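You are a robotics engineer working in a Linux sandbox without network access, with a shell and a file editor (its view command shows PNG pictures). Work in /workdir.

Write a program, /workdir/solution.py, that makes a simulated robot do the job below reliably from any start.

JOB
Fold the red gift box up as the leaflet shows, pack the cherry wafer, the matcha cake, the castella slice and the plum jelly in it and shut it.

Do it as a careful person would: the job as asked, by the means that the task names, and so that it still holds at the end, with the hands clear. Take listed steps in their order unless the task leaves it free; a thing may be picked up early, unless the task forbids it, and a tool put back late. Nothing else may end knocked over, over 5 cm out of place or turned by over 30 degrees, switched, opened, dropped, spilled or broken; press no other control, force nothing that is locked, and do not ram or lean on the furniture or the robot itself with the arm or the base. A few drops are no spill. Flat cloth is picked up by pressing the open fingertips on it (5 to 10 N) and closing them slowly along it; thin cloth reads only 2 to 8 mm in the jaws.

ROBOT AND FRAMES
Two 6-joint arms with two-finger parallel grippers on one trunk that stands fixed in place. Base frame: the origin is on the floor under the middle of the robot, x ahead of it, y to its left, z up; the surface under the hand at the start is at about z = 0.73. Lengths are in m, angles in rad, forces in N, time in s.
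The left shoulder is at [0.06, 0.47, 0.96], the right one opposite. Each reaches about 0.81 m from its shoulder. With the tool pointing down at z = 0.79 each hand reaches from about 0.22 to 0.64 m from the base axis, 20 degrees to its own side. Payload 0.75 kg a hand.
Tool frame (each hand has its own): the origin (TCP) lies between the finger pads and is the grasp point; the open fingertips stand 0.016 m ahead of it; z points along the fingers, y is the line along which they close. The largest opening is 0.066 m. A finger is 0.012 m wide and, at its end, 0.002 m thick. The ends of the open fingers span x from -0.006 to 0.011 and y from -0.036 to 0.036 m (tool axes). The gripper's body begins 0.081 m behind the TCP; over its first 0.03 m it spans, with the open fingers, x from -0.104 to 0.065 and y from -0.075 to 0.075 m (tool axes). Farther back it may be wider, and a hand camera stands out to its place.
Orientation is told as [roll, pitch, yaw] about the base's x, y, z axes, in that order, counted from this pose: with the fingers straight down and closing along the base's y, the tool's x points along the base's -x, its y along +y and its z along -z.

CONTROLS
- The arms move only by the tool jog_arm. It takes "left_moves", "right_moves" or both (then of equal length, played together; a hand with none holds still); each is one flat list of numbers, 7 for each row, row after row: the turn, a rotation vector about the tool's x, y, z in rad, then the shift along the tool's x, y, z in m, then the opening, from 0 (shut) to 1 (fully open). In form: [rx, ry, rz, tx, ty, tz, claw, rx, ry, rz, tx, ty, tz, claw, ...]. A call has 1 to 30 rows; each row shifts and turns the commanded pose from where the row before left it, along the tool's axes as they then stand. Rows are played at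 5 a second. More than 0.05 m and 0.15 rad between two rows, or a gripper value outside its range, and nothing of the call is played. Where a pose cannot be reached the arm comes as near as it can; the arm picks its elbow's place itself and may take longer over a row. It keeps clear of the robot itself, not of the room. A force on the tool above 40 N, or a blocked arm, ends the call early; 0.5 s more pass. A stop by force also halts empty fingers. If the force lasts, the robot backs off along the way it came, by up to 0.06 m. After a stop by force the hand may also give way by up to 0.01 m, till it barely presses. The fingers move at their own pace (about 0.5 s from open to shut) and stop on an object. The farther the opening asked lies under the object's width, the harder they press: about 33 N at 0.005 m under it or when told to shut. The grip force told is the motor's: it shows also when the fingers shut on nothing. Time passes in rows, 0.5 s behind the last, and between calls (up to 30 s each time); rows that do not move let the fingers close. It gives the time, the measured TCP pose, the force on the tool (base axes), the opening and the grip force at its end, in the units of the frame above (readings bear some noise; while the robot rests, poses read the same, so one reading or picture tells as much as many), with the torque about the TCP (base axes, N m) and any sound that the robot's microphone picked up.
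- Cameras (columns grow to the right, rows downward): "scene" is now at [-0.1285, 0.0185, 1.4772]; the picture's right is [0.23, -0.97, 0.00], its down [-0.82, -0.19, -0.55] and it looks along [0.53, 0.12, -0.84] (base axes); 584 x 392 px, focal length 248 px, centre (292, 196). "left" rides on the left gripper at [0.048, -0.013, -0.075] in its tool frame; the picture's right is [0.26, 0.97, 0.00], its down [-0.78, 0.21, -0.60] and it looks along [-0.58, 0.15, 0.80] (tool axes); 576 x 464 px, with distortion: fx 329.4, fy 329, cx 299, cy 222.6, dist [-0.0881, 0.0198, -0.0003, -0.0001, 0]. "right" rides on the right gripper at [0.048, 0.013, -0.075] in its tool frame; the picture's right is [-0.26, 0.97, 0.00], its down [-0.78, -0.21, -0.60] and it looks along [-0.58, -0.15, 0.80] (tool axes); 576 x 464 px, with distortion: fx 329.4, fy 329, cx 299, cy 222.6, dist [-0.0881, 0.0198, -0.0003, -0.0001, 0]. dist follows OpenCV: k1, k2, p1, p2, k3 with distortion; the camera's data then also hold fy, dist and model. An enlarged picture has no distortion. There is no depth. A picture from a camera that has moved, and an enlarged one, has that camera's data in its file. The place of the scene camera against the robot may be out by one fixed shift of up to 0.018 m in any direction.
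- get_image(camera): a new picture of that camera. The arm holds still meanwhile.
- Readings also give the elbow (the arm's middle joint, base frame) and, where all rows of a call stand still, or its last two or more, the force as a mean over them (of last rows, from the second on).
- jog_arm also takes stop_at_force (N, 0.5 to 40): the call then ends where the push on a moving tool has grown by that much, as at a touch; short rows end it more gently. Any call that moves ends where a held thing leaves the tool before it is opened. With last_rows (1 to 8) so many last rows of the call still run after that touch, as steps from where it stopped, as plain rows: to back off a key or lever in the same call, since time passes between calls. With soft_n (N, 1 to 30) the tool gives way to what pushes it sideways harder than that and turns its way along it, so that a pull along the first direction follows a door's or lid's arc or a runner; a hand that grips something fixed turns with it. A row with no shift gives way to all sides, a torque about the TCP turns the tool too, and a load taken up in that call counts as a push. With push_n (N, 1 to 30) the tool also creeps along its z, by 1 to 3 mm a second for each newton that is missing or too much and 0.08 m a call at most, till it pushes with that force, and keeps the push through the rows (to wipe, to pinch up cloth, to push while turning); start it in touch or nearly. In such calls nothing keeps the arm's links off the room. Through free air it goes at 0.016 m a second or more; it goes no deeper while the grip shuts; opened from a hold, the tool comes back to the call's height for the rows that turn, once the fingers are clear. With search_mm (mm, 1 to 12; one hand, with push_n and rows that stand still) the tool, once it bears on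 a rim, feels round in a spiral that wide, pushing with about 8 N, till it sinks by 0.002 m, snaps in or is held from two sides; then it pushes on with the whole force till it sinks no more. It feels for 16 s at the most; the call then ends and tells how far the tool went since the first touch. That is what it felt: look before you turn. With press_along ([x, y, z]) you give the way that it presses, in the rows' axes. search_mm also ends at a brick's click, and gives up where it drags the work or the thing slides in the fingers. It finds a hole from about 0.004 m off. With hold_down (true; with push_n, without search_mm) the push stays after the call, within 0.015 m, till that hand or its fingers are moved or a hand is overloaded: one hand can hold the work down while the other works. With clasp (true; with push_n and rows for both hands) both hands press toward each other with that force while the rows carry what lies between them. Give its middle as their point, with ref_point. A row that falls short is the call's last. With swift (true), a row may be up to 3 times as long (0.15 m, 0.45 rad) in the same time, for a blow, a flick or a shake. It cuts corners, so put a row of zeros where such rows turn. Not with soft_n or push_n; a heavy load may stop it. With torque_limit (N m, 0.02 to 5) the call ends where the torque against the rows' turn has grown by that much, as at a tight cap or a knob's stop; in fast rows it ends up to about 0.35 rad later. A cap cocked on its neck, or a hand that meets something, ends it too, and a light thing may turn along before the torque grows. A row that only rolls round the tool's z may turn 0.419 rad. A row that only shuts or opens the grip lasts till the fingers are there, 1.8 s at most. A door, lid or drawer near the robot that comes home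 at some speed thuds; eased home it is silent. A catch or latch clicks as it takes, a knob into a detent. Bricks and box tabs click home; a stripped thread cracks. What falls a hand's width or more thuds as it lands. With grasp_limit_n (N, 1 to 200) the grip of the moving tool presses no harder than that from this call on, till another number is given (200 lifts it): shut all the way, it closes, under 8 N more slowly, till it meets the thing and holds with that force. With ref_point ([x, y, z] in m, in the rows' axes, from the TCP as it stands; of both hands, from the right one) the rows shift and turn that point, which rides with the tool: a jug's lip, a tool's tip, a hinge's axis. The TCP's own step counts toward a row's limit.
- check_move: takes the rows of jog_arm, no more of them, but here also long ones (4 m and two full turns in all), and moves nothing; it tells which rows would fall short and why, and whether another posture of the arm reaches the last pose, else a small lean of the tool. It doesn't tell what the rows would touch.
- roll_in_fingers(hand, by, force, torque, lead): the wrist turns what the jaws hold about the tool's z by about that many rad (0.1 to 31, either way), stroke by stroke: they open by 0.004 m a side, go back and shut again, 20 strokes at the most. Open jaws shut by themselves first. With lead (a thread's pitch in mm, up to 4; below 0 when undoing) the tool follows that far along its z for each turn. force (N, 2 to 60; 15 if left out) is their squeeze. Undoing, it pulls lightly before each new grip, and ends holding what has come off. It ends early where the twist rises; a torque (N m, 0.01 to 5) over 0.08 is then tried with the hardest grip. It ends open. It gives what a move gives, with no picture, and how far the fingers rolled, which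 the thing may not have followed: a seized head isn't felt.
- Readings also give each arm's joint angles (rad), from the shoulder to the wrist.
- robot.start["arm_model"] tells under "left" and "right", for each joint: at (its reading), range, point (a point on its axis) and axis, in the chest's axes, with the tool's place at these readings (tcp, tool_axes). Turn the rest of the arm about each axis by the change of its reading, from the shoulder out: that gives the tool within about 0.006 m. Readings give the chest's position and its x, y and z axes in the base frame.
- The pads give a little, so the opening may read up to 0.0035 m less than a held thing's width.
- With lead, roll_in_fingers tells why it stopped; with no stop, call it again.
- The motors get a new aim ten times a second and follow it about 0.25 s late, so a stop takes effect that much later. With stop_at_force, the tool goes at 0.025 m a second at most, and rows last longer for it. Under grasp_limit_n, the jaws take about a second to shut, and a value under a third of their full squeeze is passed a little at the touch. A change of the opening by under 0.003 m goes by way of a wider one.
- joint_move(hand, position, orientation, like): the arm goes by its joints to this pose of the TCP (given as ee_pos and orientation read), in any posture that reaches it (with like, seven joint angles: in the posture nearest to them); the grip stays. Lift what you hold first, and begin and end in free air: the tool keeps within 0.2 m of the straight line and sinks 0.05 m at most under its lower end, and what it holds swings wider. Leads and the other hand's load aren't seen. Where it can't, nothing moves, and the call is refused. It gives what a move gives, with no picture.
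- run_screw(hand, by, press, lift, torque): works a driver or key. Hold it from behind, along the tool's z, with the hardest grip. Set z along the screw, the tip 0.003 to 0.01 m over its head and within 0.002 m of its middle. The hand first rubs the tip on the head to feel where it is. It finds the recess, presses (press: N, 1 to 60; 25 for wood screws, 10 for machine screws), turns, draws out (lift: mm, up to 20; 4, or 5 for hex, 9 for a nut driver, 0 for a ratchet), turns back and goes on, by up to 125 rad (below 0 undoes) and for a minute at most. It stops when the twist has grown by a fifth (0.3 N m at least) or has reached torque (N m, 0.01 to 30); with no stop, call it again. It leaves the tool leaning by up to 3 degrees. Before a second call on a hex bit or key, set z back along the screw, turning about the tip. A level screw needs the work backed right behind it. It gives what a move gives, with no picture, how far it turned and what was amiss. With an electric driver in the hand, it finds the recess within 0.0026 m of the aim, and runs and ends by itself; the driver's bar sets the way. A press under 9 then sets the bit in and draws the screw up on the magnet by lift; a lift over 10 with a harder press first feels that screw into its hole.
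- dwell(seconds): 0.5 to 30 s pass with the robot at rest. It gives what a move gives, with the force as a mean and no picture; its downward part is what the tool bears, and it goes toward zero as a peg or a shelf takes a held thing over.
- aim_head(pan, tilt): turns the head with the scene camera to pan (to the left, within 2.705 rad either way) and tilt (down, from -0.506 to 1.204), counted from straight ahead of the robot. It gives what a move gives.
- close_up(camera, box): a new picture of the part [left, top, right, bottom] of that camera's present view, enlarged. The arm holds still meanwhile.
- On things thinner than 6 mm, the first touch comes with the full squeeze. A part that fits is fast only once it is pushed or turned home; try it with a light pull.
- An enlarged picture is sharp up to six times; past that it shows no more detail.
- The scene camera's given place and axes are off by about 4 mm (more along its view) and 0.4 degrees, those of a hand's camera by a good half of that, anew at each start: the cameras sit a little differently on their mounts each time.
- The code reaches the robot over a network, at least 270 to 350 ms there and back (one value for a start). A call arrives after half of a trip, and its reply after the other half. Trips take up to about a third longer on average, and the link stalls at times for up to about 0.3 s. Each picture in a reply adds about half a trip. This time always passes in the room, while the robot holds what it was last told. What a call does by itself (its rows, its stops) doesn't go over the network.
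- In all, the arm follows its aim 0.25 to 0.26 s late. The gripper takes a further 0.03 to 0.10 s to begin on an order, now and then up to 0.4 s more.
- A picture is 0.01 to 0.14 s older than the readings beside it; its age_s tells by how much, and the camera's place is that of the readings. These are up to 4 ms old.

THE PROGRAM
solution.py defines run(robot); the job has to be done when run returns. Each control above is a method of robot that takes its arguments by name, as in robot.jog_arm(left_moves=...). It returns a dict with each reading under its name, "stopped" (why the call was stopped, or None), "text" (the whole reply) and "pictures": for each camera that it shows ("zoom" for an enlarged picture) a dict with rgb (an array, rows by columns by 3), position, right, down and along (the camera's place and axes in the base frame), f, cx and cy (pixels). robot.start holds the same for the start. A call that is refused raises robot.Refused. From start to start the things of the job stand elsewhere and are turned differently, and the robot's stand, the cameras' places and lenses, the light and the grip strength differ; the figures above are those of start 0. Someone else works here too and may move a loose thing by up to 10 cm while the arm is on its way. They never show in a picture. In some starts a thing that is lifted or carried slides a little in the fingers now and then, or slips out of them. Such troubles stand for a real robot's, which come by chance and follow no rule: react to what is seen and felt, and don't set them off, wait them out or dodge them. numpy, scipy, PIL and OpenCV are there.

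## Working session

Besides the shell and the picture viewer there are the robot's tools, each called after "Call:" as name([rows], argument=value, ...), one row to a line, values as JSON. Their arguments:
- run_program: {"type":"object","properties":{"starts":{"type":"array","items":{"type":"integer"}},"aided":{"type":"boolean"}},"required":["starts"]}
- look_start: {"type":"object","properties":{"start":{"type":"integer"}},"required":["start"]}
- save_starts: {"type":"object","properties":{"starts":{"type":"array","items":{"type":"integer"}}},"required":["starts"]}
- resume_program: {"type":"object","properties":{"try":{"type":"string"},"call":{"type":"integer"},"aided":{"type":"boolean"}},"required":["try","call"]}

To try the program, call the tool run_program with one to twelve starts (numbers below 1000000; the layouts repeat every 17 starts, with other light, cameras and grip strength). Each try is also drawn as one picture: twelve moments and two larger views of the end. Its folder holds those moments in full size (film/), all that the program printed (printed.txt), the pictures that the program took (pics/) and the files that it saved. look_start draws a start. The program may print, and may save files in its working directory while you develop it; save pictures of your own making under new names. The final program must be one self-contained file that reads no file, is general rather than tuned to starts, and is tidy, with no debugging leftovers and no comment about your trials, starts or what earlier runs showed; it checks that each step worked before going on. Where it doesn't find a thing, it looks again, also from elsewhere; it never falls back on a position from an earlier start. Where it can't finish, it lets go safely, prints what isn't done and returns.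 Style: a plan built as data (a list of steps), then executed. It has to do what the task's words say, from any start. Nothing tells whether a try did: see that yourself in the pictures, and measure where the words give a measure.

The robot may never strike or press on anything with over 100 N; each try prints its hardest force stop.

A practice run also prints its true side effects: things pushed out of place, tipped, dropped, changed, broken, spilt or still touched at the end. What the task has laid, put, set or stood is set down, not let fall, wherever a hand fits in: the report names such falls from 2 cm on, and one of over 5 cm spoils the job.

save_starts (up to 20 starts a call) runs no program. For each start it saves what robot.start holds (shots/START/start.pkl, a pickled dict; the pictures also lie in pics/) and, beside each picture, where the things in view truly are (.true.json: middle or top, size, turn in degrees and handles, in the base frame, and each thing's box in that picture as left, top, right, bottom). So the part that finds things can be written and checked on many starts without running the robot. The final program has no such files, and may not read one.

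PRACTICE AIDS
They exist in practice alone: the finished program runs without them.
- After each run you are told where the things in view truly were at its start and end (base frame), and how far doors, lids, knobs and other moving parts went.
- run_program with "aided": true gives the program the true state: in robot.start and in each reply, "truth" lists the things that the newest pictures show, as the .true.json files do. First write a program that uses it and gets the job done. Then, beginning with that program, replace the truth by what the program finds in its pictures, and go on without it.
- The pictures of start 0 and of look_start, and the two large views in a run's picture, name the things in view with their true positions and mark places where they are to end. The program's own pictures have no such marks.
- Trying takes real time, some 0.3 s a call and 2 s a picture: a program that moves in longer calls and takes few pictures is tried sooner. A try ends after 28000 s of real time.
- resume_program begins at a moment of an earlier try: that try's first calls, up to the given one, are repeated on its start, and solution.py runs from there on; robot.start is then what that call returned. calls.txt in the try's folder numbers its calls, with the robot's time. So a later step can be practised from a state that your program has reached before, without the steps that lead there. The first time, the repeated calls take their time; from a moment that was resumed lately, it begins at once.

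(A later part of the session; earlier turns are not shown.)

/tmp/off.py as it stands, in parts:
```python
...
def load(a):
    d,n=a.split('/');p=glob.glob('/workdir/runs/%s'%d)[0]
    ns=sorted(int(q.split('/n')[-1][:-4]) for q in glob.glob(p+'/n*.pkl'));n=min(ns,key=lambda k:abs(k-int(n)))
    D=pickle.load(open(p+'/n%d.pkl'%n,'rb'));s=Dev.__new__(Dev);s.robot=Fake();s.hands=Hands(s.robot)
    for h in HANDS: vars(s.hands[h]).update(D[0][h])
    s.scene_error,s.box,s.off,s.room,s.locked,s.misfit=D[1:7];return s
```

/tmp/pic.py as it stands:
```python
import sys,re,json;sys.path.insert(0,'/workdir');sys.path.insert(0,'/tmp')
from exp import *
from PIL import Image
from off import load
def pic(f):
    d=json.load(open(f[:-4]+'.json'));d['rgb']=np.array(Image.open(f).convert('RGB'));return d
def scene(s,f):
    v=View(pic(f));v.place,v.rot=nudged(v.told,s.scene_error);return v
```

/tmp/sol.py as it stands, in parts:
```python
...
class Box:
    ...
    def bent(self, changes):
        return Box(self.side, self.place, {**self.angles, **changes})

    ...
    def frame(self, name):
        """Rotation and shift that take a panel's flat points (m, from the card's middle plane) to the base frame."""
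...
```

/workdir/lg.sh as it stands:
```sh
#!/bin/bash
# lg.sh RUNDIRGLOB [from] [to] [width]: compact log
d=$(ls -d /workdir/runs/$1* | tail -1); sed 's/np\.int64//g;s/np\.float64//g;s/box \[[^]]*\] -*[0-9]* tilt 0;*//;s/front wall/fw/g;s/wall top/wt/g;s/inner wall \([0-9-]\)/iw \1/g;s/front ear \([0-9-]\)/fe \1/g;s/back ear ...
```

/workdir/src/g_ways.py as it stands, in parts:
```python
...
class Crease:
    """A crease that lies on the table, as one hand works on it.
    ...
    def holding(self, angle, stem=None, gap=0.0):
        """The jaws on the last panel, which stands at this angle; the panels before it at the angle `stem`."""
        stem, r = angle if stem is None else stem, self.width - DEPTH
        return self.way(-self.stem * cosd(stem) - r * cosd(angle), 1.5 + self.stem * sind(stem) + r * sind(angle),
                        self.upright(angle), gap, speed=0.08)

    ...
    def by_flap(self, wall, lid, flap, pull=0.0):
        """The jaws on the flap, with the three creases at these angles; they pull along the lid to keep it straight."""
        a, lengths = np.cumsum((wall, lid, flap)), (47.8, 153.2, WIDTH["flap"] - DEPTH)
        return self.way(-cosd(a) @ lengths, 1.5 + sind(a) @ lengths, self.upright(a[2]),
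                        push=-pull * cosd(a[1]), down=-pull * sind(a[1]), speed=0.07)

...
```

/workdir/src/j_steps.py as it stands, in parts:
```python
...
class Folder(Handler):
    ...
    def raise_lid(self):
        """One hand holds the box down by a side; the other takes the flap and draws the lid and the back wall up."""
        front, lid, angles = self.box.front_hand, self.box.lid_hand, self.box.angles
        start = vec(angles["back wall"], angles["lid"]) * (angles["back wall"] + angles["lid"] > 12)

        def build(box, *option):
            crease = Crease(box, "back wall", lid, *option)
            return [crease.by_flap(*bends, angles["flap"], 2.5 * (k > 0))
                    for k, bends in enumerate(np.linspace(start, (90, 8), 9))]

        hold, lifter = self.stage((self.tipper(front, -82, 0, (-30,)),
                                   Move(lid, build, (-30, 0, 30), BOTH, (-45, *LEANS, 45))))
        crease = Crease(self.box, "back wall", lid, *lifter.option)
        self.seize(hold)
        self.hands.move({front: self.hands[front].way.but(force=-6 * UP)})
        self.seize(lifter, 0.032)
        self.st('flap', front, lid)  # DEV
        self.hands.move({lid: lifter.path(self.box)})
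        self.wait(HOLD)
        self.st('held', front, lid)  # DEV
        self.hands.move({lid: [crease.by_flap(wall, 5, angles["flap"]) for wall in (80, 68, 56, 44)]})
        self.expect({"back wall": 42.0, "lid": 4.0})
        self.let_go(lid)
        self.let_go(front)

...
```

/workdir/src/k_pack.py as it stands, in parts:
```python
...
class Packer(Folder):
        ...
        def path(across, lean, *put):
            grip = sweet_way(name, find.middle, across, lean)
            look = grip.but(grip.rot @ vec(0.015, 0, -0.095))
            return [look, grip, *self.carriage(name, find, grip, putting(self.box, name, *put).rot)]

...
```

View /workdir/runs/082_start54/film.png

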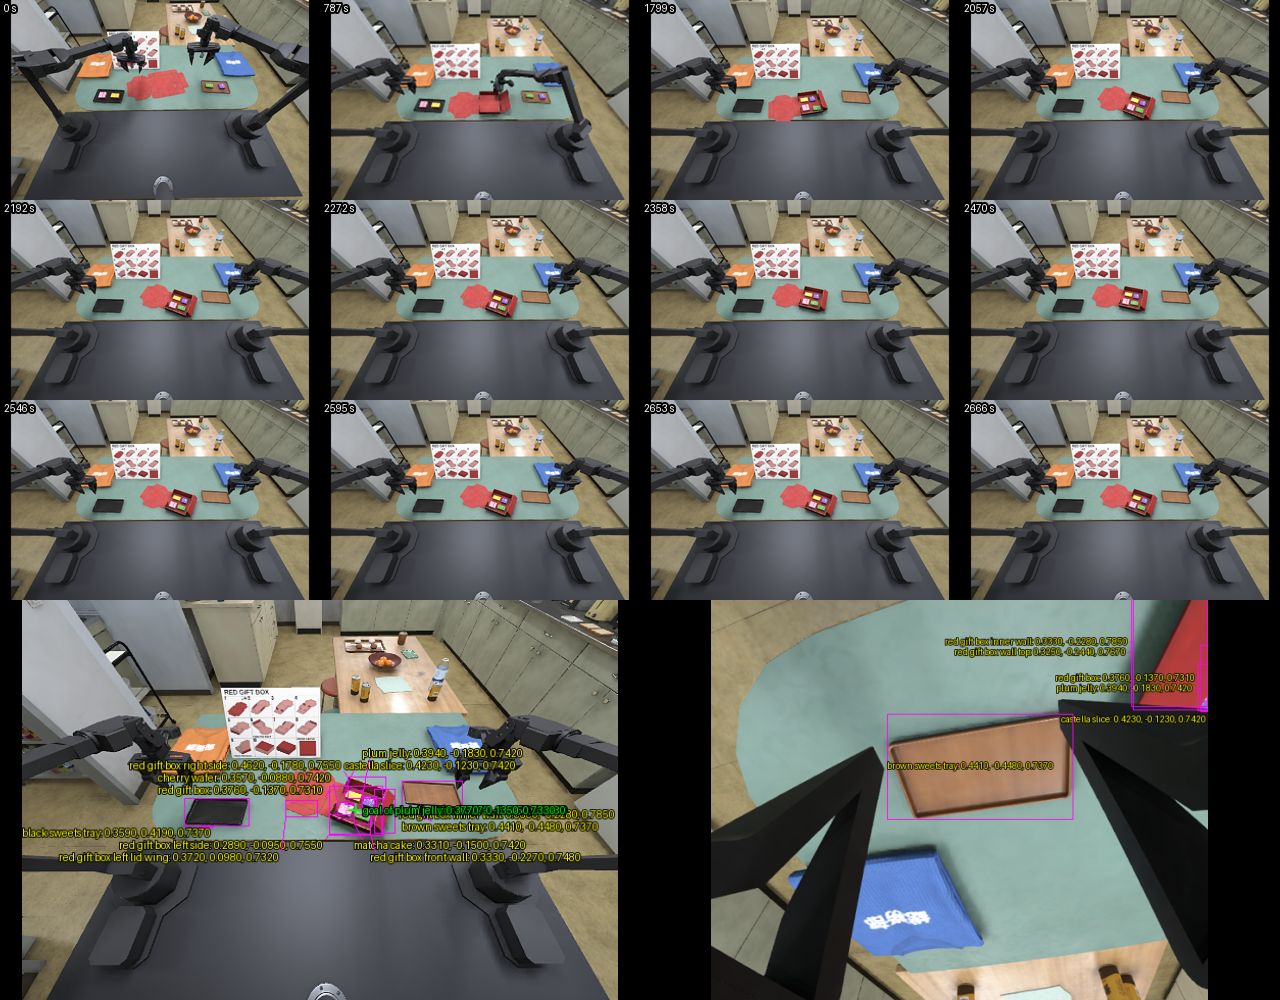

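```bash
cd /workdir; ./lg.sh 082_start54 60 100 200 | sed 's/wt [0-9.]*;*//;s/iw [0-9.]*;*//;s/plum j \[[^]]*\] -*[0-9]* tilt [0-9]*;//' | head -30; cd src; python3 - <<'E'
import sys;sys.path.insert(0,'/tmp');from sub import sub
sub('j_steps.py','''        start = vec(angles["back wall"], angles["lid"]) * (angles["back wall"] + angles["lid"] > 12)
''','''        start = vec(angles["back wall"], angles["lid"]) * (angles["back wall"] + angles["lid"] > 12)
        flap = np.clip(angles["flap"], 47, 58)
''')
sub('j_steps.py','''            return [crease.by_flap(*bends, angles["flap"], 2.5 * (k > 0))
                    for k, bends in enumerate(np.linspace(start, (90, 8), 9))]''','''            return [crease.by_flap(*bends, flap, 2.5 * (k > 0))
                    for k, bends in enumerate(np.linspace(start, (90, 8), 9))]''')
sub('j_steps.py','crease.by_flap(wall, 5, angles["flap"])','crease.by_flap(wall, 5, flap)')
E
cd ..; cat > /tmp/rc3.py <<'E'
import sys;sys.path.insert(0,'/tmp')
from pic import *
s=load('081_start51/558');B=s.box
a=Crease(B,'back wall','left',-30,1,30).by_flap(0,0,52);b=Crease(B,'flap','left',-30,1,30).holding(52)
print(a.p-b.p,np.abs(a.rot-b.rot).max())
w=Crease(B,'back wall','left',-30,1,30).by_flap(90,8,52,2.5);C=B.bent({'back wall':90,'lid':8,'flap':52})
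rot,sh=C.frame('flap');print(rot.T@(w.p-sh)*1e3,rot.T@w.rot[:,1],C.frame('lid')[0].T@w.force)
E
python3 /tmp/rc3.py
```

```text
leg 1786 #694 l lag [-3.5 1.7 -1.8] w51.5 cherry [0.33, -0.028, 0.813] -169 tilt 0; Lfe 79;  fw 41; Rfe 87.7;  
 held 0.7 [-1. -1. 0.]
leg 1789 #696 l lag [-3.2 -1.5 0.8] w51.5 cherry [0.331, -0.03, 0.743] -169 tilt 1; Lfe 79; fw 41;  Rfe 87.7;  
LOC [380. -59. 10.] mis 0.012 err [-1.1 0.2 0.1] fw 41+49 +56 +21 nfe 79+11
Could not yet leave all sweets in their places: the cherry wafer had left its place.
== leave all sweets in their places 1798 #701 cherry [0.331, -0.03, 0.742] -169 tilt 0;   Lfe 79; fw 41 
 packed? cherry wafer 0.88 [-2. -3. 0.]
 packed? matcha cake 0.7 [-20. -20. 0.]
 staged 0.0 [('r', 1, 0)]
 sweet matcha cake 0.7 0.71 [-5. 0. 0.]
 survey 0.82 [-1. -2. 7.] [-0.59 -0.03 0.8 ]
 sink 0.034 [ 0.6 -0.1 -0.9] [-0.8 -0.7 -0.3]
 sink 0.022 [ 0.6 -0.1 -0.8] [ 0.2 -1. 0.3]
 sink 0.01 [ 0.6 -0.1 -0.9] [ 0.7 -1. 0.5]
 sink 0.0 [ 0.6 -0.1 -1.2] [ 0.7 -0.8 0.4]
nudged 1849 #723 r lag [-1.2 0. 0.4] w12.1 matcha [0.328, -0.116, 0.742] -178 tilt 0; Lfe 79;  fw 41;  Rfe 87.7 
LOC [380. -59. 10.] mis 0.012 err [-1.1 0.2 0.1] fw 41+49 +56 +21 nfe 79+11
Could not yet leave all sweets in their places: the jaws could not take the matcha cake.
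== leave all sweets in their places 1857 #728 matcha [0.328, -0.116, 0.742] -178 tilt 0;   Lfe 79; fw 41 
 packed? cherry wafer 0.88 [-2. -3. 0.]
 packed? matcha cake 0.7 [-20. -20. 0.]
 staged 0.0 [('r', -1, 0)]
 sweet matcha cake 0.7 0.76 [-5. 0. 0.]
 survey 0.8 [0. 0. 5.] [ 0.07 0.25 -0.97]
 sink 0.034 [ 0.6 1.3 -0.7] [-0.4 -0.4 0.4]
 sink 0.022 [ 0.6 1.3 -1. ] [0. 0.1 0.5]
 sink 0.01 [ 0.6 1.3 -1.2] [-0. 0.1 -0.3]
 sink 0.0 [ 0.6 1.3 -1.1] [-0.7 -0.5 -0.4]
grip 1907 #749 r lag [-1.7 -2.3 -0.8] w39.3 matcha [0.327, -0.115, 0.743] -178 tilt 0; Lfe 79; Lside 74.5; fw 41;   Rfe 87.7 
leg 1911 #750 r lag [-0.8 -1.1 0.8] w39.3 matcha [0.346, -0.096, 0.816] -169 tilt 0;  Lfe 79; Lside 74.5; fw 41;  Rfe 87.7 
[0. 0. 0.] 0.0
[-30.  305.3  -0. ] [ 0.  0. -1.] [ 0.   2.5 -0. ]
```

```bash
cd /workdir; cat /tmp/stub.py; ls src; wc -l src/*; cat exp.py; cat build.py; cat solution.py
```

```text
import sys,os;sys.path.insert(0,'/workdir')
from exp import *
DROPS={54:{'castella slice':(82,20,0),'plum jelly':(30,-95,0)},
       62:{'matcha cake':(-100,10,0),'castella slice':(36,-70,0)}}
def run(robot):
    s=fresh(robot);s.drops=DROPS.get(int(os.getcwd().split('start')[-1]))
    go(s)
__pycache__
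a_geometry.py
b_arm.py
c_vision.py
d_calibrate.py
e_robot.py
f_box.py
f_sight.py
g_ways.py
h_plan.py
i_work.py
j_steps.py
k_pack.py
l_run.py
      0 src/__pycache__
     96 src/a_geometry.py
    368 src/b_arm.py
    302 src/c_vision.py
     92 src/d_calibrate.py
    125 src/e_robot.py
     95 src/f_box.py
    157 src/f_sight.py
    185 src/g_ways.py
    137 src/h_plan.py
    170 src/i_work.py
    349 src/j_steps.py
    249 src/k_pack.py
     99 src/l_run.py
   2424 total
import sys,pickle,glob;sys.path.insert(0,'/workdir/src')
from e_robot import *
np.set_printoptions(linewidth=200,suppress=True,precision=4)
SW={}
def truth(T):
    if not T: return ''
    o=[]
    for t in T:
        n=t['name']
        if n=='red gift box': o.insert(0,'box %s %g tilt %g'%(t['centre'],t['yaw'],t['tilt']))
        elif n in SW and SW[n]: o.append('%s %s %g tilt %g'%(n[:6],t['centre'],t['yaw'],t['tilt']))
        elif 'now' in t and abs(t['now'])>1.5: o.append('%s %g'%(n[13:].replace('left ','L').replace('right ','R'),t['now']))
    return '; '.join(o)
def save(b,extra,name='state'):
    pickle.dump(({h:vars(b.hands[h]) for h in HANDS},b.scene_error,extra),open(name+'.pkl','wb'))
def restore(robot,path):
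    b=Bench.__new__(Bench);b.robot=robot;b.hands=Hands(robot);b.scene=None
    A,b.scene_error,extra=pickle.load(open(path,'rb'))
    for h in HANDS:
        vars(b.hands[h]).update(A[h]);w=b.hands[h].way
        if not hasattr(w,'at'): w.at=TIP
    return b,extra
class Frame:
    def __init__(s,place): s.o=vec(place[0],place[1],TABLE);s.R=turn(UP*place[2])
    def p(s,*a): return s.o+s.R@vec(*a)*MM
    def d(s,*a): return s.R@vec(*a)
    def inv(s,p): return s.R.T@(p-s.o)/MM
def rep(b,F,tag,pic=True,hands=HANDS):
    s=''
    for h in hands:
        a=b.hands[h];s+=' %s %s err %s f %s w %.1f|'%(h[0],np.round(F.inv(a.tip(a.way.at)[0]),1),np.round(F.inv(a.tip(a.way.at)[0])-F.inv(a.way.p),1),np.round(F.R.T@a.felt),a.width*1e3)
    T=b.hands.reply.get('truth')
    if pic:
        if b.scene is None: b.picture('scene')
        pix=b.scene.project(F.p(0,0,30) if pic in (True,1) else F.p(*pic));w=b.scene.size/4.5
        T=b.robot.close_up(camera='scene',box=[int(a) for a in(*(pix-w/2),*(pix+w/2))]).get('truth')
    print(tag,b.hands.reply['t'],s,truth(T),b.hands.heard);b.hands.heard=''
def ang(b,name):
    for t in b.hands.reply.get('truth') or []:
        if t['name']=='red gift box '+name: return t.get('now')
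def boxpos(b):
    for t in b.hands.reply.get('truth') or []:
        if t['name']=='red gift box': return t['centre'],t['yaw']
def retruth(b,F,off):
    """frame from truth; off = calibrated minus true"""
    for t in b.hands.reply.get('truth') or []:
        if t['name']=='red gift box':
            G=Frame(vec(t['centre'][0],t['centre'][1],np.radians(t['yaw']))+off);F.o,F.R=G.o,G.R

from l_run import *
PIV={'left side':(-91.6,0),'right side':(91.6,0),'front wall':(0,-81.7),'back wall':(0,81.6),'lid':(0,129.4),'lid flap':(0,282.6)}
def myname(n,side):
    n=n[13:].replace('lid wing','wing').replace('lid flap','flap')
    a,b=('near','far')[::side]
    return n.replace('left',a).replace('right',b)
def truebox(T,old,off=None):
    """Box from truth; off=(shift xy, dyaw, about xy)"""
    t=[t for t in T if t['name']=='red gift box']
    if not t: return None
    t=t[0];yaw=np.radians(t['yaw']);side=1 if np.cos(yaw)>0 else -1
    ang=dict(old.angles) if old else dict.fromkeys(PANELS,0.0)
    for k in T:
        if 'now' in k and k['name'].startswith('red gift box'): ang[myname(k['name'],side)]=k['now']
    x0=vec(t['centre'][0],side*t['centre'][1],side*wrap(yaw,np.pi))
    def res(x):
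        B=Box(side,x,ang);r=[(x[:2]-x0[:2])*1e3,[np.degrees(x[2]-x0[2])]]
        for k in T:
            if k['name'][13:] in PIV and 'pivot' in k:
                n=myname(k['name'],side);rot,sh=B.frame(n)
                r.append((rot@vec(*PANELS[n][1],0)*MM+sh-k['pivot'])[:2]*1e3)
        return np.concatenate(r)
    x=solve(res,x0,1e-5,2)[0]
    if off is not None:
        p=vec(x[0],side*x[1],0);c=vec(*off[3:5],0);p=turn(UP*off[2])@(p-c)+c+vec(*off[:2],0)
        x=vec(p[0],side*p[1],x[2]+side*off[2])
    return Box(side,x,ang)
class Count:
    def __init__(s,r,n=0): s.r=r;s.n=n;s.seen={};s.start=r.start;s.Refused=getattr(r,'Refused',Exception)
    def __getattr__(s,k):
        f=getattr(s.r,k)
        def g(**a):
            s.n+=1;r=f(**a);s.last=r
            for t in r.get('truth') or []:
                if 'now' in t and t['name'].startswith('red gift box'): s.seen[t['name']]=t['now']
            return r
        return g
def short(n): return ''.join(w[0] for w in n.split()) if ' ' in n else n
class Dev(Job):
    off=None;nh=0
    def saw(s,sight,box,loose,scanned):
        T=s.robot.last.get('truth');mis=sight.misfit(box);true=None
        o='LOC %s mis %.3f'%(np.round(box.place*(1e3,1e3,57.3)),mis)
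        if T:
            if s.off is None:
                t=truebox(T,box);P=lambda b:vec(b.place[0],b.side*b.place[1],b.side*b.place[2]);s.off=np.r_[P(box)-P(t),P(t)[:2]]
            true=truebox(T,box.bent({myname(k,box.side):a for k,a in s.robot.seen.items()}),s.off)
        if true:
            o+=' err %s '%np.round((box.place-true.place)*(1e3,1e3,57.3),1)
            o+=' '.join('%s%s %.0f%+.0f'%('*'*(n in scanned),short(n),true.angles[n],box.angles[n]-true.angles[n]) for n in PANELS if n in scanned or abs(box.angles[n]-true.angles[n])>5 or abs(s.box.angles[n]-true.angles[n])>5)
        else: o+=' '+' '.join('%s %.0f'%(short(n),box.angles[n]) for n in PANELS if n in scanned or abs(box.angles[n]-s.box.angles[n])>5)
        print(o)
        pickle.dump((s.robot.last['pictures']['zoom'],s.scene_error,s.box,true or box,scanned,loose),open('v%d.pkl'%s.robot.n,'wb'))
    drops=None
    def find_sweet(s,name):
        SW.clear();SW[name]=True;return super().find_sweet(name)
    def carry(s,hand,name,find,rot):
        if s.drops and s.failures==0 and name in s.drops:
            arm=s.hands[hand];*over,place=s.carriage(name,find,Way(*arm.tip()),rot)
            s.hands.move({hand:over},carrying=True)
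            p=s.box.point(*s.drops[name]);w=arm.way.but(p=vec(*p[:2],arm.way.p[2]))
            s.hands.move({hand:[w,w]},carrying=True);s.hands.move({hand:[w.but(gap=JAW)]*4});s.wait(1.0)
            raise Trouble('DROPPED on purpose')
        return super().carry(hand,name,find,rot)
    def tr(s):
        T=s.hands.reply.get('truth') or []
        return truth([t for t in T if abs(t.get('now',99)-(s.box.angles[myname(t['name'],s.box.side)] if 'now' in t else 0))>1.2])
    def st(s,tag,*hands):
        if s.box is None: return
        o=''
        for h in hands:
            a=s.hands[h];o+=' %s lag %s w%.1f'%(h[0],np.round(s.box.basis.T@(a.tip(a.way.at)[0]-a.way.p)*1e3,1),a.width*1e3)
        r=s.hands.reply
        print(tag,round(r['t']),'#%d'%s.robot.n,o,s.tr(),s.hands.heard[s.nh:] if len(s.hands.heard)>=s.nh else s.hands.heard,r['stopped'] or '',[k for k in r if 'reach' in k] or '');s.nh=len(s.hands.heard)
        s.mark('n%d'%s.robot.n)
    def mark(s,name):
        pickle.dump(({h:vars(s.hands[h]) for h in HANDS},s.scene_error,s.box,s.off,s.room,s.locked,s.misfit),open(name+'.pkl','wb'))
def resume(robot,path,n=0):
    robot=Count(robot,n);s=Dev.__new__(Dev);s.robot=robot;s.hands=Hands(robot);s.scene=None
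    if not path.endswith('.pkl'): path=glob.glob('/workdir/runs/%s*'%path)[0][14:]+'/n%d.pkl'%n
    d=pickle.load(open('/workdir/runs/'+path,'rb'));s.scene_error=d[1]
    for h in HANDS:
        vars(s.hands[h]).update(d[0][h]);s.hands[h].doubtful=d[0][h].get('doubtful',False);w=s.hands[h].way
        if not hasattr(w,'at'): w.at=TIP
    if len(d)>=4:
        s.box,s.off=d[2:4]
        if len(d)>5: s.locked,s.misfit=d[5:7]
        if len(d)>4: s.room=d[4]
        else: s.room=pickle.load(open('/workdir/room6.pkl','rb'))
    else:
        s.box=Box(1,d[2]);s.off=np.r_[d[2]-vec(0.454,-0.016,np.radians(5.2)),0.454,-0.016]
    s.picture('scene');s.hands.reply=robot.start
    return s
    
def go(s,first=0,last=99):
    plan=[Step("find the box",Job.begin,(),(),None)]+PLAN
    if isinstance(first,str): first=[k for k,p in enumerate(plan) if first in p.words][0]
    if isinstance(last,str): last=[k for k,p in enumerate(plan) if last in p.words][0]
    import time
    for step in plan[first:last+1]:
        try: s.perform(step)
        except (Trouble,s.robot.Refused) as e:
            print('GAVE UP',step.words,e);s.retreat();return
    s.st('END cpu %.0f'%time.process_time())
def quiet(): sys.stdout=open('log.txt','w',buffering=1)
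def fresh(robot):
    quiet();return Dev(Count(robot))
import re,sys
ORDER='a_geometry b_arm c_vision d_calibrate e_robot f_box f_sight g_ways h_plan i_work j_steps k_pack l_run'.split()
DOC='''"""Folds the red gift box as its leaflet shows, packs the four sweets and shuts the lid.

The flat blank serves to calibrate both arms and all cameras. Then the steps of PLAN are carried out in turn; after each
one the box's drawing is fitted to a picture, and a step that has not worked is done again."""
'''
parts=[]
for n in ORDER:
    L=[l for l in open('/workdir/src/%s.py'%n).read().splitlines() if not l.rstrip().endswith('# DEV')]
    parts.append('\n'.join(L).strip('\n'))
out=DOC+'\n'+'\n\n\n'.join(parts)+'\n'
open(sys.argv[1] if len(sys.argv)>1 else '/workdir/solution.py','w').write(out)
print(len(out.splitlines()),'lines; long:',[k+1 for k,l in enumerate(out.splitlines()) if len(l)>120])
import sys,os;sys.path.insert(0,'/workdir')
from exp import *
def run(robot):
    s=resume(robot,'081_start54',559);quiet();go(s,'pack the castella')wc: src/__pycache__: Is a directory
```

```bash
cd /workdir; cat src/i_work.py src/j_steps.py
```

```text
from h_plan import *  # DEV
# ---------------------------------------------------------------- handling

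CLEAR = 0.86                # fingertips this high pass over the box and the trays
LEANS = (-30, -15, 0, 15, 30)
BOTH = (1, -1)
DRAG = 9.0                  # N with which the fingertips press on the blank to slide it
ROLLED = {"front wall": 90.0, "wall top": 89.0, "inner wall": 91.0, "near front ear": 90.0, "far front ear": 90.0}


class Handler(Planner):
    """Finding, holding, pinching and sliding the box."""

    box = room = None
    misfit = 0.0            # how well the box's drawing suited the last picture of it
    locked = ()             # creases that the front wall holds fast

    def locate(self, scanned=()):
        """Find the box and what stands round it anew; the scanned creases may be at any angle."""
        self.rest(*HANDS)
        box, fits = self.box, []
        loose = [name for name in PANELS if name not in ("floor", *self.locked)]
        for _ in range(3):
            scene = self.picture("scene")
            if fits:
                box = Sight(scene).search(self.box, 40)
                scanned = [name for name in loose if name in scanned or abs(box.angles[name]) > 10]
            chain = [name for name in ("back wall", "lid") if name in scanned]
            reach = [box.bent(dict(zip(chain, angles))).rim() for angles in product((0, 90), repeat=len(chain))]
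            sight = Sight(self.close_up(np.vstack([box.rim(), *reach]), 14))
            guesses = [sight.search(box, 12)] + ([sight.scan(box, chain)] if chain else [])
            if "front wall" in scanned and box.angles["wall top"] > 20:
                guesses.append(sight.search(box.bent(ROLLED), 12))
            box = min((sight.fit(guess, loose, scanned) for guess in guesses), key=sight.cost)
            fits.append((sight.misfit(box), box))
            self.saw(sight, box, loose, scanned)  # DEV
            if fits[-1][0] < 0.015:
                break
        misfit, box = min(fits, key=lambda fit: fit[0])
        if misfit > 0.08:
            raise Trouble("the box is not to be seen")
        self.box, self.room = box, Room(scene, [box.outline(name) for name in PANELS])
        self.misfit = misfit

    def approach(self, name, path):
        """Swing a hand to above the start of a path; the first hand to come checks that the box is still there."""
        first, check = path[0], all(map(self.rests, HANDS))
        self.leave(name)
        self.hands.swing(name, [first.but(p=vec(*first.p[:2], max(first.p[2], CLEAR - 0.03)), force=np.zeros(3)),
                                *path])
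        if check and Sight(self.close_up(self.box.rim())).misfit(self.box) > self.misfit + 0.03:
            raise Trouble("the box has been moved")

    def leave(self, name):
        """Take a hand up and out of the work."""
        way = self.hands[name].way
        if way.p[2] < CLEAR - 0.035:
            free = way.but(force=np.zeros(3), speed=0.1)
            back = way.backed()
            self.hands.move({name: [free, back, back.but(p=vec(*back.p[:2], CLEAR - 0.03), speed=0.2)]})

    def rests(self, name):
        return np.linalg.norm(self.hands[name].way.p - self.rest_way(name).p) < 0.04

    def rest(self, *names):
        for name in names:
            if not self.rests(name):
                self.leave(name)
                self.hands.swing(name, [self.rest_way(name)])
            if self.hands[name].doubtful:
                self.hands.jump(name, self.rest_way(name))

    def retreat(self):
        """Let go and take both hands out of the work, whatever has happened."""
        for action, name in product((self.let_go, self.rest), HANDS):
            try:
                if self.hands[name].adrift:
                    self.hands.jump(name, self.hands[name].way.but(0.05 * UP))
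                if not self.rests(name):
                    action(name)
            except (Trouble, self.robot.Refused):
                if action == self.rest:
                    self.hands.jump(name, self.rest_way(name))

    def holder(self, name, us, vs):
        """The move that holds the card down at one of some points."""
        headings = (-60, -30, 0) if name == self.box.lid_hand else (0, 30, 60)
        return Move(name, pressing, us, vs, (8, 22, 36), headings)

    def press(self, move, force):
        way = move.path(self.box)[0]
        self.approach(move.hand, [way])
        self.hands.move({move.hand: [way.but(0.01 * UP, speed=0.2), way, way.but(force=-force * UP)]})

    def holds(self, name, askew=0.7 * MM):
        """Whether the jaws are shut on the card, no more than so much apart; if they sit askew they grip deeper."""
        arm = self.hands[name]
        for _ in range(3):
            if arm.width < CARD + 0.7 * MM:
                break
            wide = arm.way.but(p=arm.way.p + arm.way.rot @ (TIP - arm.way.at), at=TIP, gap=0.018)
            deep = wide.but(3 * MM * wide.rot[:, 2])
            self.hands.move({name: [wide] * 2 + [deep] * 2 + [deep.but(gap=0.0)] * 2})
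            print('  regrip', round(arm.width * 1e3, 1))  # DEV
        return MM < arm.width < CARD + askew

    def seize(self, move, gap=0.04):
        """Pinch the panel at the start of a move's path."""
        path = move.path(self.box)
        grip = path[0]
        wide = grip.but(gap=gap)
        before = wide.backed()
        self.approach(move.hand, [before, *path])
        self.hands.move({move.hand: [before, wide, grip, grip]})
        if not self.holds(move.hand):
            raise Trouble("the %s hand did not get hold of the card" % move.hand)

    def let_go(self, name):
        way = self.hands[name].way
        self.hands.move({name: [way.but(gap=max(way.gap, 0.035))] * 2}, grasp_limit_n=200)
        self.leave(name)

    def slide(self, place):
        """Slide the box to a place by one of its standing sides."""
        def build(box, wall, spot, along, lean, hand):
            return [Crease(box.at(box.place + s * (place - box.place)), wall, hand, spot, along, lean)
                    .holding(box.angles[wall]) for s in np.linspace(0, 1, 6)]

        walls = [wall for wall in ("near side", "far side") if self.box.angles[wall] > 35]
        moves = [Move(name, build, walls, (-40, 0, 40), BOTH, LEANS, [name]) for name in HANDS]
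        move = min(moves, key=lambda move: self.choose([move]))
        print('  slide', move.option, round(self.choose([move]), 1))  # DEV
        self.seize(move)
        path = move.path(self.box)
        self.hands.move({move.hand: path + path[-1:]})
        self.box = self.box.at(place)
        self.let_go(move.hand)

    def drag(self, place):
        """Slide the flat blank to a place with both hands pressing on it."""
        start = self.box.place

        def build(box, u, v, lean, heading):
            return [pressing(box.at(start + s * (place - start)), u, v, lean, heading)[0].but(speed=0.06)
                    for s in np.linspace(0, 1, 5)]

        moves = [self.holder(self.box.front_hand, (-50, 0, 50), (-150, -100)),
                 self.holder(self.box.lid_hand, (-50, 0, 50), (150, 220))]
        for move in moves:
            move.build = build
        print('  drag', self.choose(moves), [m.option for m in moves])  # DEV
        for move in moves:
            self.press(move, DRAG)
        paths = {move.hand: move.path(self.box) for move in moves}
        self.hands.move({name: [way.but(force=DRAG * (0.35 * unit(path[-1].p - path[0].p + 1e-9) - UP)) for way in path]
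                         + [path[-1].but(force=-DRAG * UP)] for name, path in paths.items()})
        self.box = self.box.at(place)

    def stage(self, *teams):
        """Bring the box to where one of some teams of moves has it easy; gives that team, with its options chosen."""
        for _ in range(5):
            place = self.best_place(teams)
            if place is None:
                break
            (self.slide if self.box.angles["near side"] > 35 else self.drag)(place)
            self.locate()
        team = min(teams, key=self.choose)
        print('  staged', round(self.choose(team), 1), [(m.hand[0], *m.option) for m in team])  # DEV
        self.trying = tuple((move.hand, move.option) for move in team)
        return team
from i_work import *  # DEV
# ----------------------------------------------------------------- folding

SPRING = 0.585              # a crease comes back to this share of the farthest that it was bent
HOLD = 5.0                  # seconds for which a crease is held bent
RIDGE = -76                 # v of the doubled front wall's inner edge
# Tucking the flap in: the lid's angle, the flap's, and the push on the flap (N).
TUCK = ((68, 65, 1.5), (68, 78, 2.5), (68, 92, 3.0), (68, 104, 3.5), (74, 104, 3.5), (80, 104, 3.5))


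class Folder(Handler):
    """The steps that fold the box."""

    curled = False          # whether the inner wall has been rolled over, so that it keeps a bend

    def wait(self, seconds):
        self.hands.take(self.robot.dwell(seconds=seconds))

    def expect(self, angles):
        self.box = self.box.bent(angles)

    def tipper(self, name, pivot, angle, spots=(50,)):
        """The move that pinches a standing side and tips the box about a line across it."""
        def build(box, wall, spot, along, lean):
            grip = Crease(box, wall, name, spot, along, lean).holding(box.angles[wall])
            return [grip, box.tipped(grip, pivot, angle * (1 + 0.2 * min(self.failures, 2)))]

        walls = [wall for wall in ("near side", "far side") if self.box.angles[wall] > 35]
        return Move(name, build, walls, spots, BOTH, LEANS)

    def lifter(self, name, panel, spots, top):
        """The move that takes a panel whose edge is held off the table and bends it up."""
        def build(box, *option):
            crease = Crease(box, panel, name, *option)
            return crease.slip_under() + crease.scoop() + crease.bend(SCOOP, top)

        return Move(name, build, spots, BOTH, (-40, -20, 0, 20, 40))

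    def scoop_up(self, panel, tipper, lifter):
        """One hand tips the box, the other takes the panel that this lifts off the table."""
        self.seize(tipper)
        crease = Crease(self.box, panel, lifter.hand, *lifter.option)
        level, tipped = tipper.path(self.box)
        self.approach(lifter.hand, lifter.path(self.box))
        self.hands.move({tipper.hand: tipped})
        self.st('tipped', tipper.hand)  # DEV
        self.hands.move({lifter.hand: crease.slip_under()})
        self.hands.move({tipper.hand: level})
        self.hands.move({lifter.hand: crease.scoop()})
        self.st('scoop', lifter.hand)  # DEV
        if not self.holds(lifter.hand, 7 * MM):
            raise Trouble("the %s hand did not get under the %s" % (lifter.hand, panel))
        return crease

    def heave(self):
        """One hand holds the near side down while the other swings the blank up, so that the side keeps a bend."""
        front, lid, top = self.box.front_hand, self.box.lid_hand, 52

        def build(box, *option):
            return Crease(box, "far side", front, *option).heave(top)

        lifter = self.lifter(lid, "near side", (-40, 0, 40), 70)
        teams = [(Move(front, build, [spot], BOTH), Move(lid, pressing, [-116], [spot + 15], (8, 22), (-90, -120)),
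                  lifter) for spot in (-50, -25, 0)]
        swing, hold, _ = self.stage(*teams)
        path = swing.path(self.box)
        self.press(hold, 15)
        self.approach(front, path)
        still = self.hands[lid].way
        self.hands.move({front: path, lid: [still] * 4 + [still.but(force=still.force - path[6].force / 2)]})
        self.wait(HOLD)
        self.st('heaved', front)  # DEV
        free = path[8].but(force=np.zeros(3))
        self.hands.move({front: path[:7:-1] + [free, free.but(0.015 * self.box.basis[:, 0])],
                         lid: [self.hands[lid].way] * 5 + [still]})
        self.st('down', front)  # DEV
        self.hands.move({lid: still.but(0.015 * UP, force=np.zeros(3), speed=0.02)})
        self.rest(front)
        self.expect({"near side": 21.0})

    def stand_up(self, crease, top):
        """Bend a pinched panel to this angle and let it go where it will rest."""
        self.hands.move({crease.hand: crease.bend(SCOOP, top)})
        self.wait(HOLD)
        self.hands.move({crease.hand: crease.bend(top, SPRING * top)})
        self.let_go(crease.hand)
        self.expect({crease.name: SPRING * top})
        self.st('free', crease.hand)  # DEV

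    def crease_hard(self, panel, top, teams):
        """One hand pins the card while the other lays a standing panel over to this angle and holds it there.

        For each hand, teams gives the spots along the crease for it, and the points for the other hand."""
        def build(box, *option):
            return Crease(box, panel, *option).flatten(box.angles[panel], top)

        move, hold = self.stage(*((Move(hand, build, [hand], spots, BOTH, LEANS), self.holder(OTHER[hand], us, vs))
                                  for hand, (spots, us, vs) in teams.items()))
        self.press(hold, 12)
        path = move.path(self.box)
        self.approach(move.hand, path)
        self.hands.move({move.hand: path})
        crease, arm = Crease(self.box, panel, *move.option), self.hands[move.hand]
        for _ in range(6):
            self.wait(1.5)
            short = top - crease.angle_under(*arm.tip(arm.way.at))
            self.st('short %.1f' % short, move.hand)  # DEV
            if short < 2:
                break
            self.hands.move({move.hand: arm.way.but(force=arm.way.force - min(0.25 * short, 2.5) * UP)})
        self.wait(HOLD - 1.5)
        self.st('over', move.hand)  # DEV
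        back = [way.but(force=np.zeros(3)) for way in build(self.box.bent({panel: SPRING * top}), *move.option)[::-1]]
        self.hands.move({move.hand: back})
        self.expect({panel: SPRING * top})
        self.st('free', move.hand)  # DEV

    def crease_side(self, *sides):
        """Crease the one of these sides that leans out the most."""
        panel = min(sides, key=self.box.angles.get)
        away = -np.sign(PANELS[panel][1][0])
        self.crease_hard(panel, 155, {self.box.front_hand: ((-50, -25), (25 * away,), (45, 70)),
                                      self.box.lid_hand: ((25, 50), (25 * away,), (-45, -70))})
        self.expect({panel.replace("side", ear): -32.0 for ear in ("front ear", "back ear")})

    def fold_near_side(self):
        lifter, hold = self.stage((self.lifter(self.box.lid_hand, "near side", (0, 40), 70),
                                   self.holder(self.box.front_hand, (60, 116), (-10, 20))))
        crease = Crease(self.box, "near side", lifter.hand, *lifter.option)
        self.press(hold, 10)
        self.approach(lifter.hand, lifter.path(self.box))
        set_at = self.box.angles["near side"]
        self.hands.move({lifter.hand: crease.slip_under(set_at, 7, 5.5) + crease.lift(set_at)})
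        self.st('scoop', lifter.hand)  # DEV
        if not self.holds(lifter.hand):
            raise Trouble("the %s hand did not get under the near side" % lifter.hand)
        self.rest(hold.hand)
        self.stand_up(crease, 110)

    def fold_far_side(self):
        tipper = self.tipper(self.box.lid_hand, 134, 7)
        lifter = self.lifter(self.box.front_hand, "far side", (-55, -30), 90)
        self.stage((tipper, lifter))
        crease = self.scoop_up("far side", tipper, lifter)
        self.let_go(tipper.hand)
        self.rest(tipper.hand)
        self.stand_up(crease, 110)

    def fold_ear(self, panel):
        """One hand pins the card while the other turns an ear so far in that it will rest square to its side."""
        front, lid = self.box.front_hand, self.box.lid_hand
        top = (147 if "front" in panel else 158) + 2 * min(self.failures, 3)

        def build(box, facing):
            return ear_ways(box, panel, facing, box.angles[panel], top)

        fold, hold = self.stage((Move(front, build, BOTH), self.holder(lid, (0,), (170, 210))),
                                (Move(lid, build, BOTH), self.holder(front, (0,), (-160,))))
        hand = fold.hand
        self.press(hold, 10)
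        self.seize(fold)
        self.hands.move({hand: fold.path(self.box)})
        self.wait(HOLD)
        self.st('fold', hand)  # DEV
        self.hands.move({hand: ear_ways(self.box, panel, *fold.option, top, SPRING * top)})
        self.let_go(hand)
        self.expect({panel: SPRING * top})
        self.st('free', hand)  # DEV

    def raise_front(self):
        tipper = self.tipper(self.box.lid_hand, 82, 5)
        lifter = self.lifter(self.box.front_hand, "front wall", (-40, 0, 40), 92)
        self.stage((tipper, lifter))
        crease = self.scoop_up("front wall", tipper, lifter)
        self.hands.move({lifter.hand: crease.bend(SCOOP, 92)})
        self.wait(HOLD)
        self.st('front', lifter.hand)  # DEV
        self.hands.move({lifter.hand: crease.bend(92, 60)})
        self.let_go(lifter.hand)
        self.let_go(tipper.hand)
        self.expect({"front wall": SPRING * 90})

    def roll_front(self):
        """One hand rolls the inner wall over the ears; the other pins the floor, then presses the tabs home."""
        front, lid = self.box.front_hand, self.box.lid_hand

        def build(box, *option):
            return Crease(box, "front wall", front, *option).roll(self.curled)

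        move, top = self.stage(*((Move(front, build, [25 * side], BOTH, LEANS),
                                  Move(lid, topping, [-65 * side], (10, 25, 40), (0, 15, 30), BOTH, [RIDGE]))
                                 for side in BOTH))
        crease, path = Crease(self.box, "front wall", front, *move.option), move.path(self.box)
        hold = self.holder(lid, (0,), (50, 70))
        self.choose([Move(front, lambda box: path), hold])
        self.press(hold, 12)
        self.approach(front, path)
        self.hands.heard = ""
        self.hands.move({front: path})
        self.wait(2.0)
        self.st('rolled', front)  # DEV
        if self.hands[front].tip(path[-1].at)[0][2] > path[-1].p[2] + 0.022:
            raise Trouble("the inner wall has caught on the ears")
        self.curled = True
        self.expect({"front wall": SPRING * 90, "wall top": 45.0, "inner wall": 60.0})
        self.hands.move({front: crease.work_down()})
        for _ in range(4):
            self.hands.move({front: crease.squeeze()})
            self.st('squeezed', front)  # DEV
            if self.hands[front].width < 10.5 * MM:
                break
        else:
            raise Trouble("the inner wall did not close on the front wall")
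        self.press(top, 12)
        for grip, force in ((6, 15), (3, 18), (2, 20), (2, 22)):
            self.bear_down(top, force)
            self.hands.move({front: [self.hands[front].way] * 5}, grasp_limit_n=grip)
            self.st('pressed', front, lid)  # DEV
            if "click" in self.hands.heard:
                break
        self.hands.move({front: [crease.way(4, 12, crease.upright(90), 16)] * 3})
        self.wait(2.0)
        self.st('opened', front, lid)  # DEV
        self.bear_down(top, 0)
        self.rest(lid)
        self.let_go(front)

    def rolled(self):
        """Whether the front wall stands by itself; its tabs are to have clicked, if they can be brought to."""
        return self.box.angles["front wall"] > 78 and ("click" in self.hands.heard or self.failures > 1)

    def bear_down(self, top, force):
        """The fingertips on the front wall press with another force; if they slide off it, they are set on anew."""
        arm = self.hands[top.hand]
        self.hands.move({top.hand: arm.way.but(force=-force * UP)})
        tip = Way(*arm.tip())
        if tip.p[2] < arm.way.p[2] - 0.012:
            print('  slid off', np.round(self.box.basis.T @ (tip.p - arm.way.p) * 1e3))  # DEV
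            side = np.sign((tip.p - arm.way.p) @ self.box.basis[:, 1])
            self.hands.move({top.hand: tip.but(0.008 * side * self.box.basis[:, 1], speed=0.04)})
            self.hands.move({top.hand: arm.way.but(p=vec(*arm.way.p[:2], CLEAR - 0.03), speed=0.1)})
            top.option = (*top.option[:4], top.option[4] - 3 * side)
            if force:
                self.press(top, 12)

    def press_tabs(self):
        """The fingertips press on the doubled front wall, at other spots until its tabs have been heard to click."""
        self.expect(ROLLED)
        self.locked = tuple(ROLLED)
        top, = self.stage(*([Move(name, topping, (-50, 0, 50), (0, 20), (-15, 0, 15), BOTH, [RIDGE])]
                            for name in HANDS))
        for shift in (0, 3, -2, 5):
            top.option = (*top.option[:4], RIDGE + shift)
            self.press(top, 14)
            for force in (20, 26, 0):
                self.bear_down(top, force)
                self.wait(1.0)
                self.st('tabs', top.hand)  # DEV
            if "click" in self.hands.heard:
                return
        print("The tabs were not heard to click.")

    def fold_lid_panel(self, panel):
        """The box is tipped onto its front edge, so that a wing or the flap can be taken and stood up."""
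        tipper = self.tipper(self.box.front_hand, -82, -5 if panel == "flap" else -7, (0, 40))
        lifter = self.lifter(self.box.lid_hand, panel, (-20, 0, 20), 100)
        self.stage((tipper, lifter))
        crease = self.scoop_up(panel, tipper, lifter)
        self.let_go(tipper.hand)
        self.rest(tipper.hand)
        self.stand_up(crease, 95 if panel == "flap" else 110)

    def crease_wing(self, panel):
        u = PANELS[panel][1][0]
        self.crease_hard(panel, 165, {self.box.lid_hand: ((0, 20), (-0.5 * u, 0), (145,))})

    def raise_lid(self):
        """One hand holds the box down by a side; the other takes the flap and draws the lid and the back wall up."""
        front, lid, angles = self.box.front_hand, self.box.lid_hand, self.box.angles
        start = vec(angles["back wall"], angles["lid"]) * (angles["back wall"] + angles["lid"] > 12)
        flap = np.clip(angles["flap"], 47, 58)

        def build(box, *option):
            crease = Crease(box, "back wall", lid, *option)
            return [crease.by_flap(*bends, flap, 2.5 * (k > 0))
                    for k, bends in enumerate(np.linspace(start, (90, 8), 9))]

        hold, lifter = self.stage((self.tipper(front, -82, 0, (-30,)),
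                                   Move(lid, build, (-30, 0, 30), BOTH, (-45, *LEANS, 45))))
        crease = Crease(self.box, "back wall", lid, *lifter.option)
        self.seize(hold)
        self.hands.move({front: self.hands[front].way.but(force=-6 * UP)})
        self.seize(lifter, 0.032)
        self.st('flap', front, lid)  # DEV
        self.hands.move({lid: lifter.path(self.box)})
        self.wait(HOLD)
        self.st('held', front, lid)  # DEV
        self.hands.move({lid: [crease.by_flap(wall, 5, flap) for wall in (80, 68, 56, 44)]})
        self.expect({"back wall": 42.0, "lid": 4.0})
        self.let_go(lid)
        self.let_go(front)

    def press_lid(self):
        """The fingertips press a lid that is all but shut down by its front edge."""
        top, = self.stage(*([Move(name, topping, (-30, 30), (0, 20), (-15, 0, 15), BOTH, [-55])] for name in HANDS))
        way = top.path(self.box)[0]
        self.approach(top.hand, [way.but(0.07 * UP), way])
        self.hands.move({top.hand: [way, way.but(force=-(8 + self.failures) * UP), way]})

    def shut_lid(self):
        """One hand pushes the lid over; the other first backs the box, then folds the flap in."""
        front, lid, angles = self.box.front_hand, self.box.lid_hand, self.box.angles
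        if angles["back wall"] + angles["lid"] > 150:
            return self.press_lid()

        def pushing(box, *option):
            crease = Crease(box, "back wall", lid, 0, *option)
            return crease.shut_lid(angles["back wall"], angles["lid"]) + [crease.astride(a) for a in (70, 80, 90)]

        def tucking(box, *option):
            crease, flap = Crease(box, "back wall", front, 0, *option), angles["flap"]
            return [crease.way(168, 24, crease.upright(135)), crease.on_flap(50, flap, 12).but(speed=0.15),
                    crease.on_flap(56, flap), crease.on_flap(62, flap), crease.on_flap(68, flap, 0, 0.5)] + [
                        crease.on_flap(a, max(b, flap), 0, load) for a, b, load in TUCK]

        push, tuck = self.stage((Move(lid, pushing, BOTH, (-20, 0, 20)), Move(front, tucking, BOTH, (-20, 0, 20))))
        crease = Crease(self.box, "back wall", lid, 0, *push.option)
        path, (stop, *folds) = push.path(self.box), tuck.path(self.box)
        self.approach(front, [stop.backed(), stop, *folds])
        self.hands.move({front: [stop.backed(), stop]})
        self.approach(lid, path)
        self.hands.move({lid: path[:-3]})
        self.expect({"back wall": 55.0, "lid": 35.0})
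        self.st('astride', lid)  # DEV
        out = stop.but(crease.basis @ vec(40, 0, 30) * MM)
        self.hands.move({front: [out, out.but(0.1 * UP, speed=0.15), *folds[:4]]})
        self.st('flap', lid, front)  # DEV
        for (angle, _, _), way in zip(TUCK, folds[4:]):
            self.hands.move({lid: crease.astride(angle - 4), front: way})
            self.st('tuck', lid, front)  # DEV
        self.hands.move({lid: crease.astride(80, 3)})
        self.hands.move({front: folds[-1].but(crease.basis @ vec(25, 0, 12) * MM, force=np.zeros(3))})
        self.st('off', lid, front)  # DEV
        for angle, load in ((85, 4), (90, 6), (90, 10)):
            self.hands.move({lid: crease.astride(angle, load)})
        self.rest(front)
        self.st('down', lid)  # DEV
        self.hands.move({lid: crease.astride(90, 0).but(0.02 * UP, speed=0.02)})
        self.expect({"back wall": 90.0, "lid": 90.0, "flap": 88.0})
```

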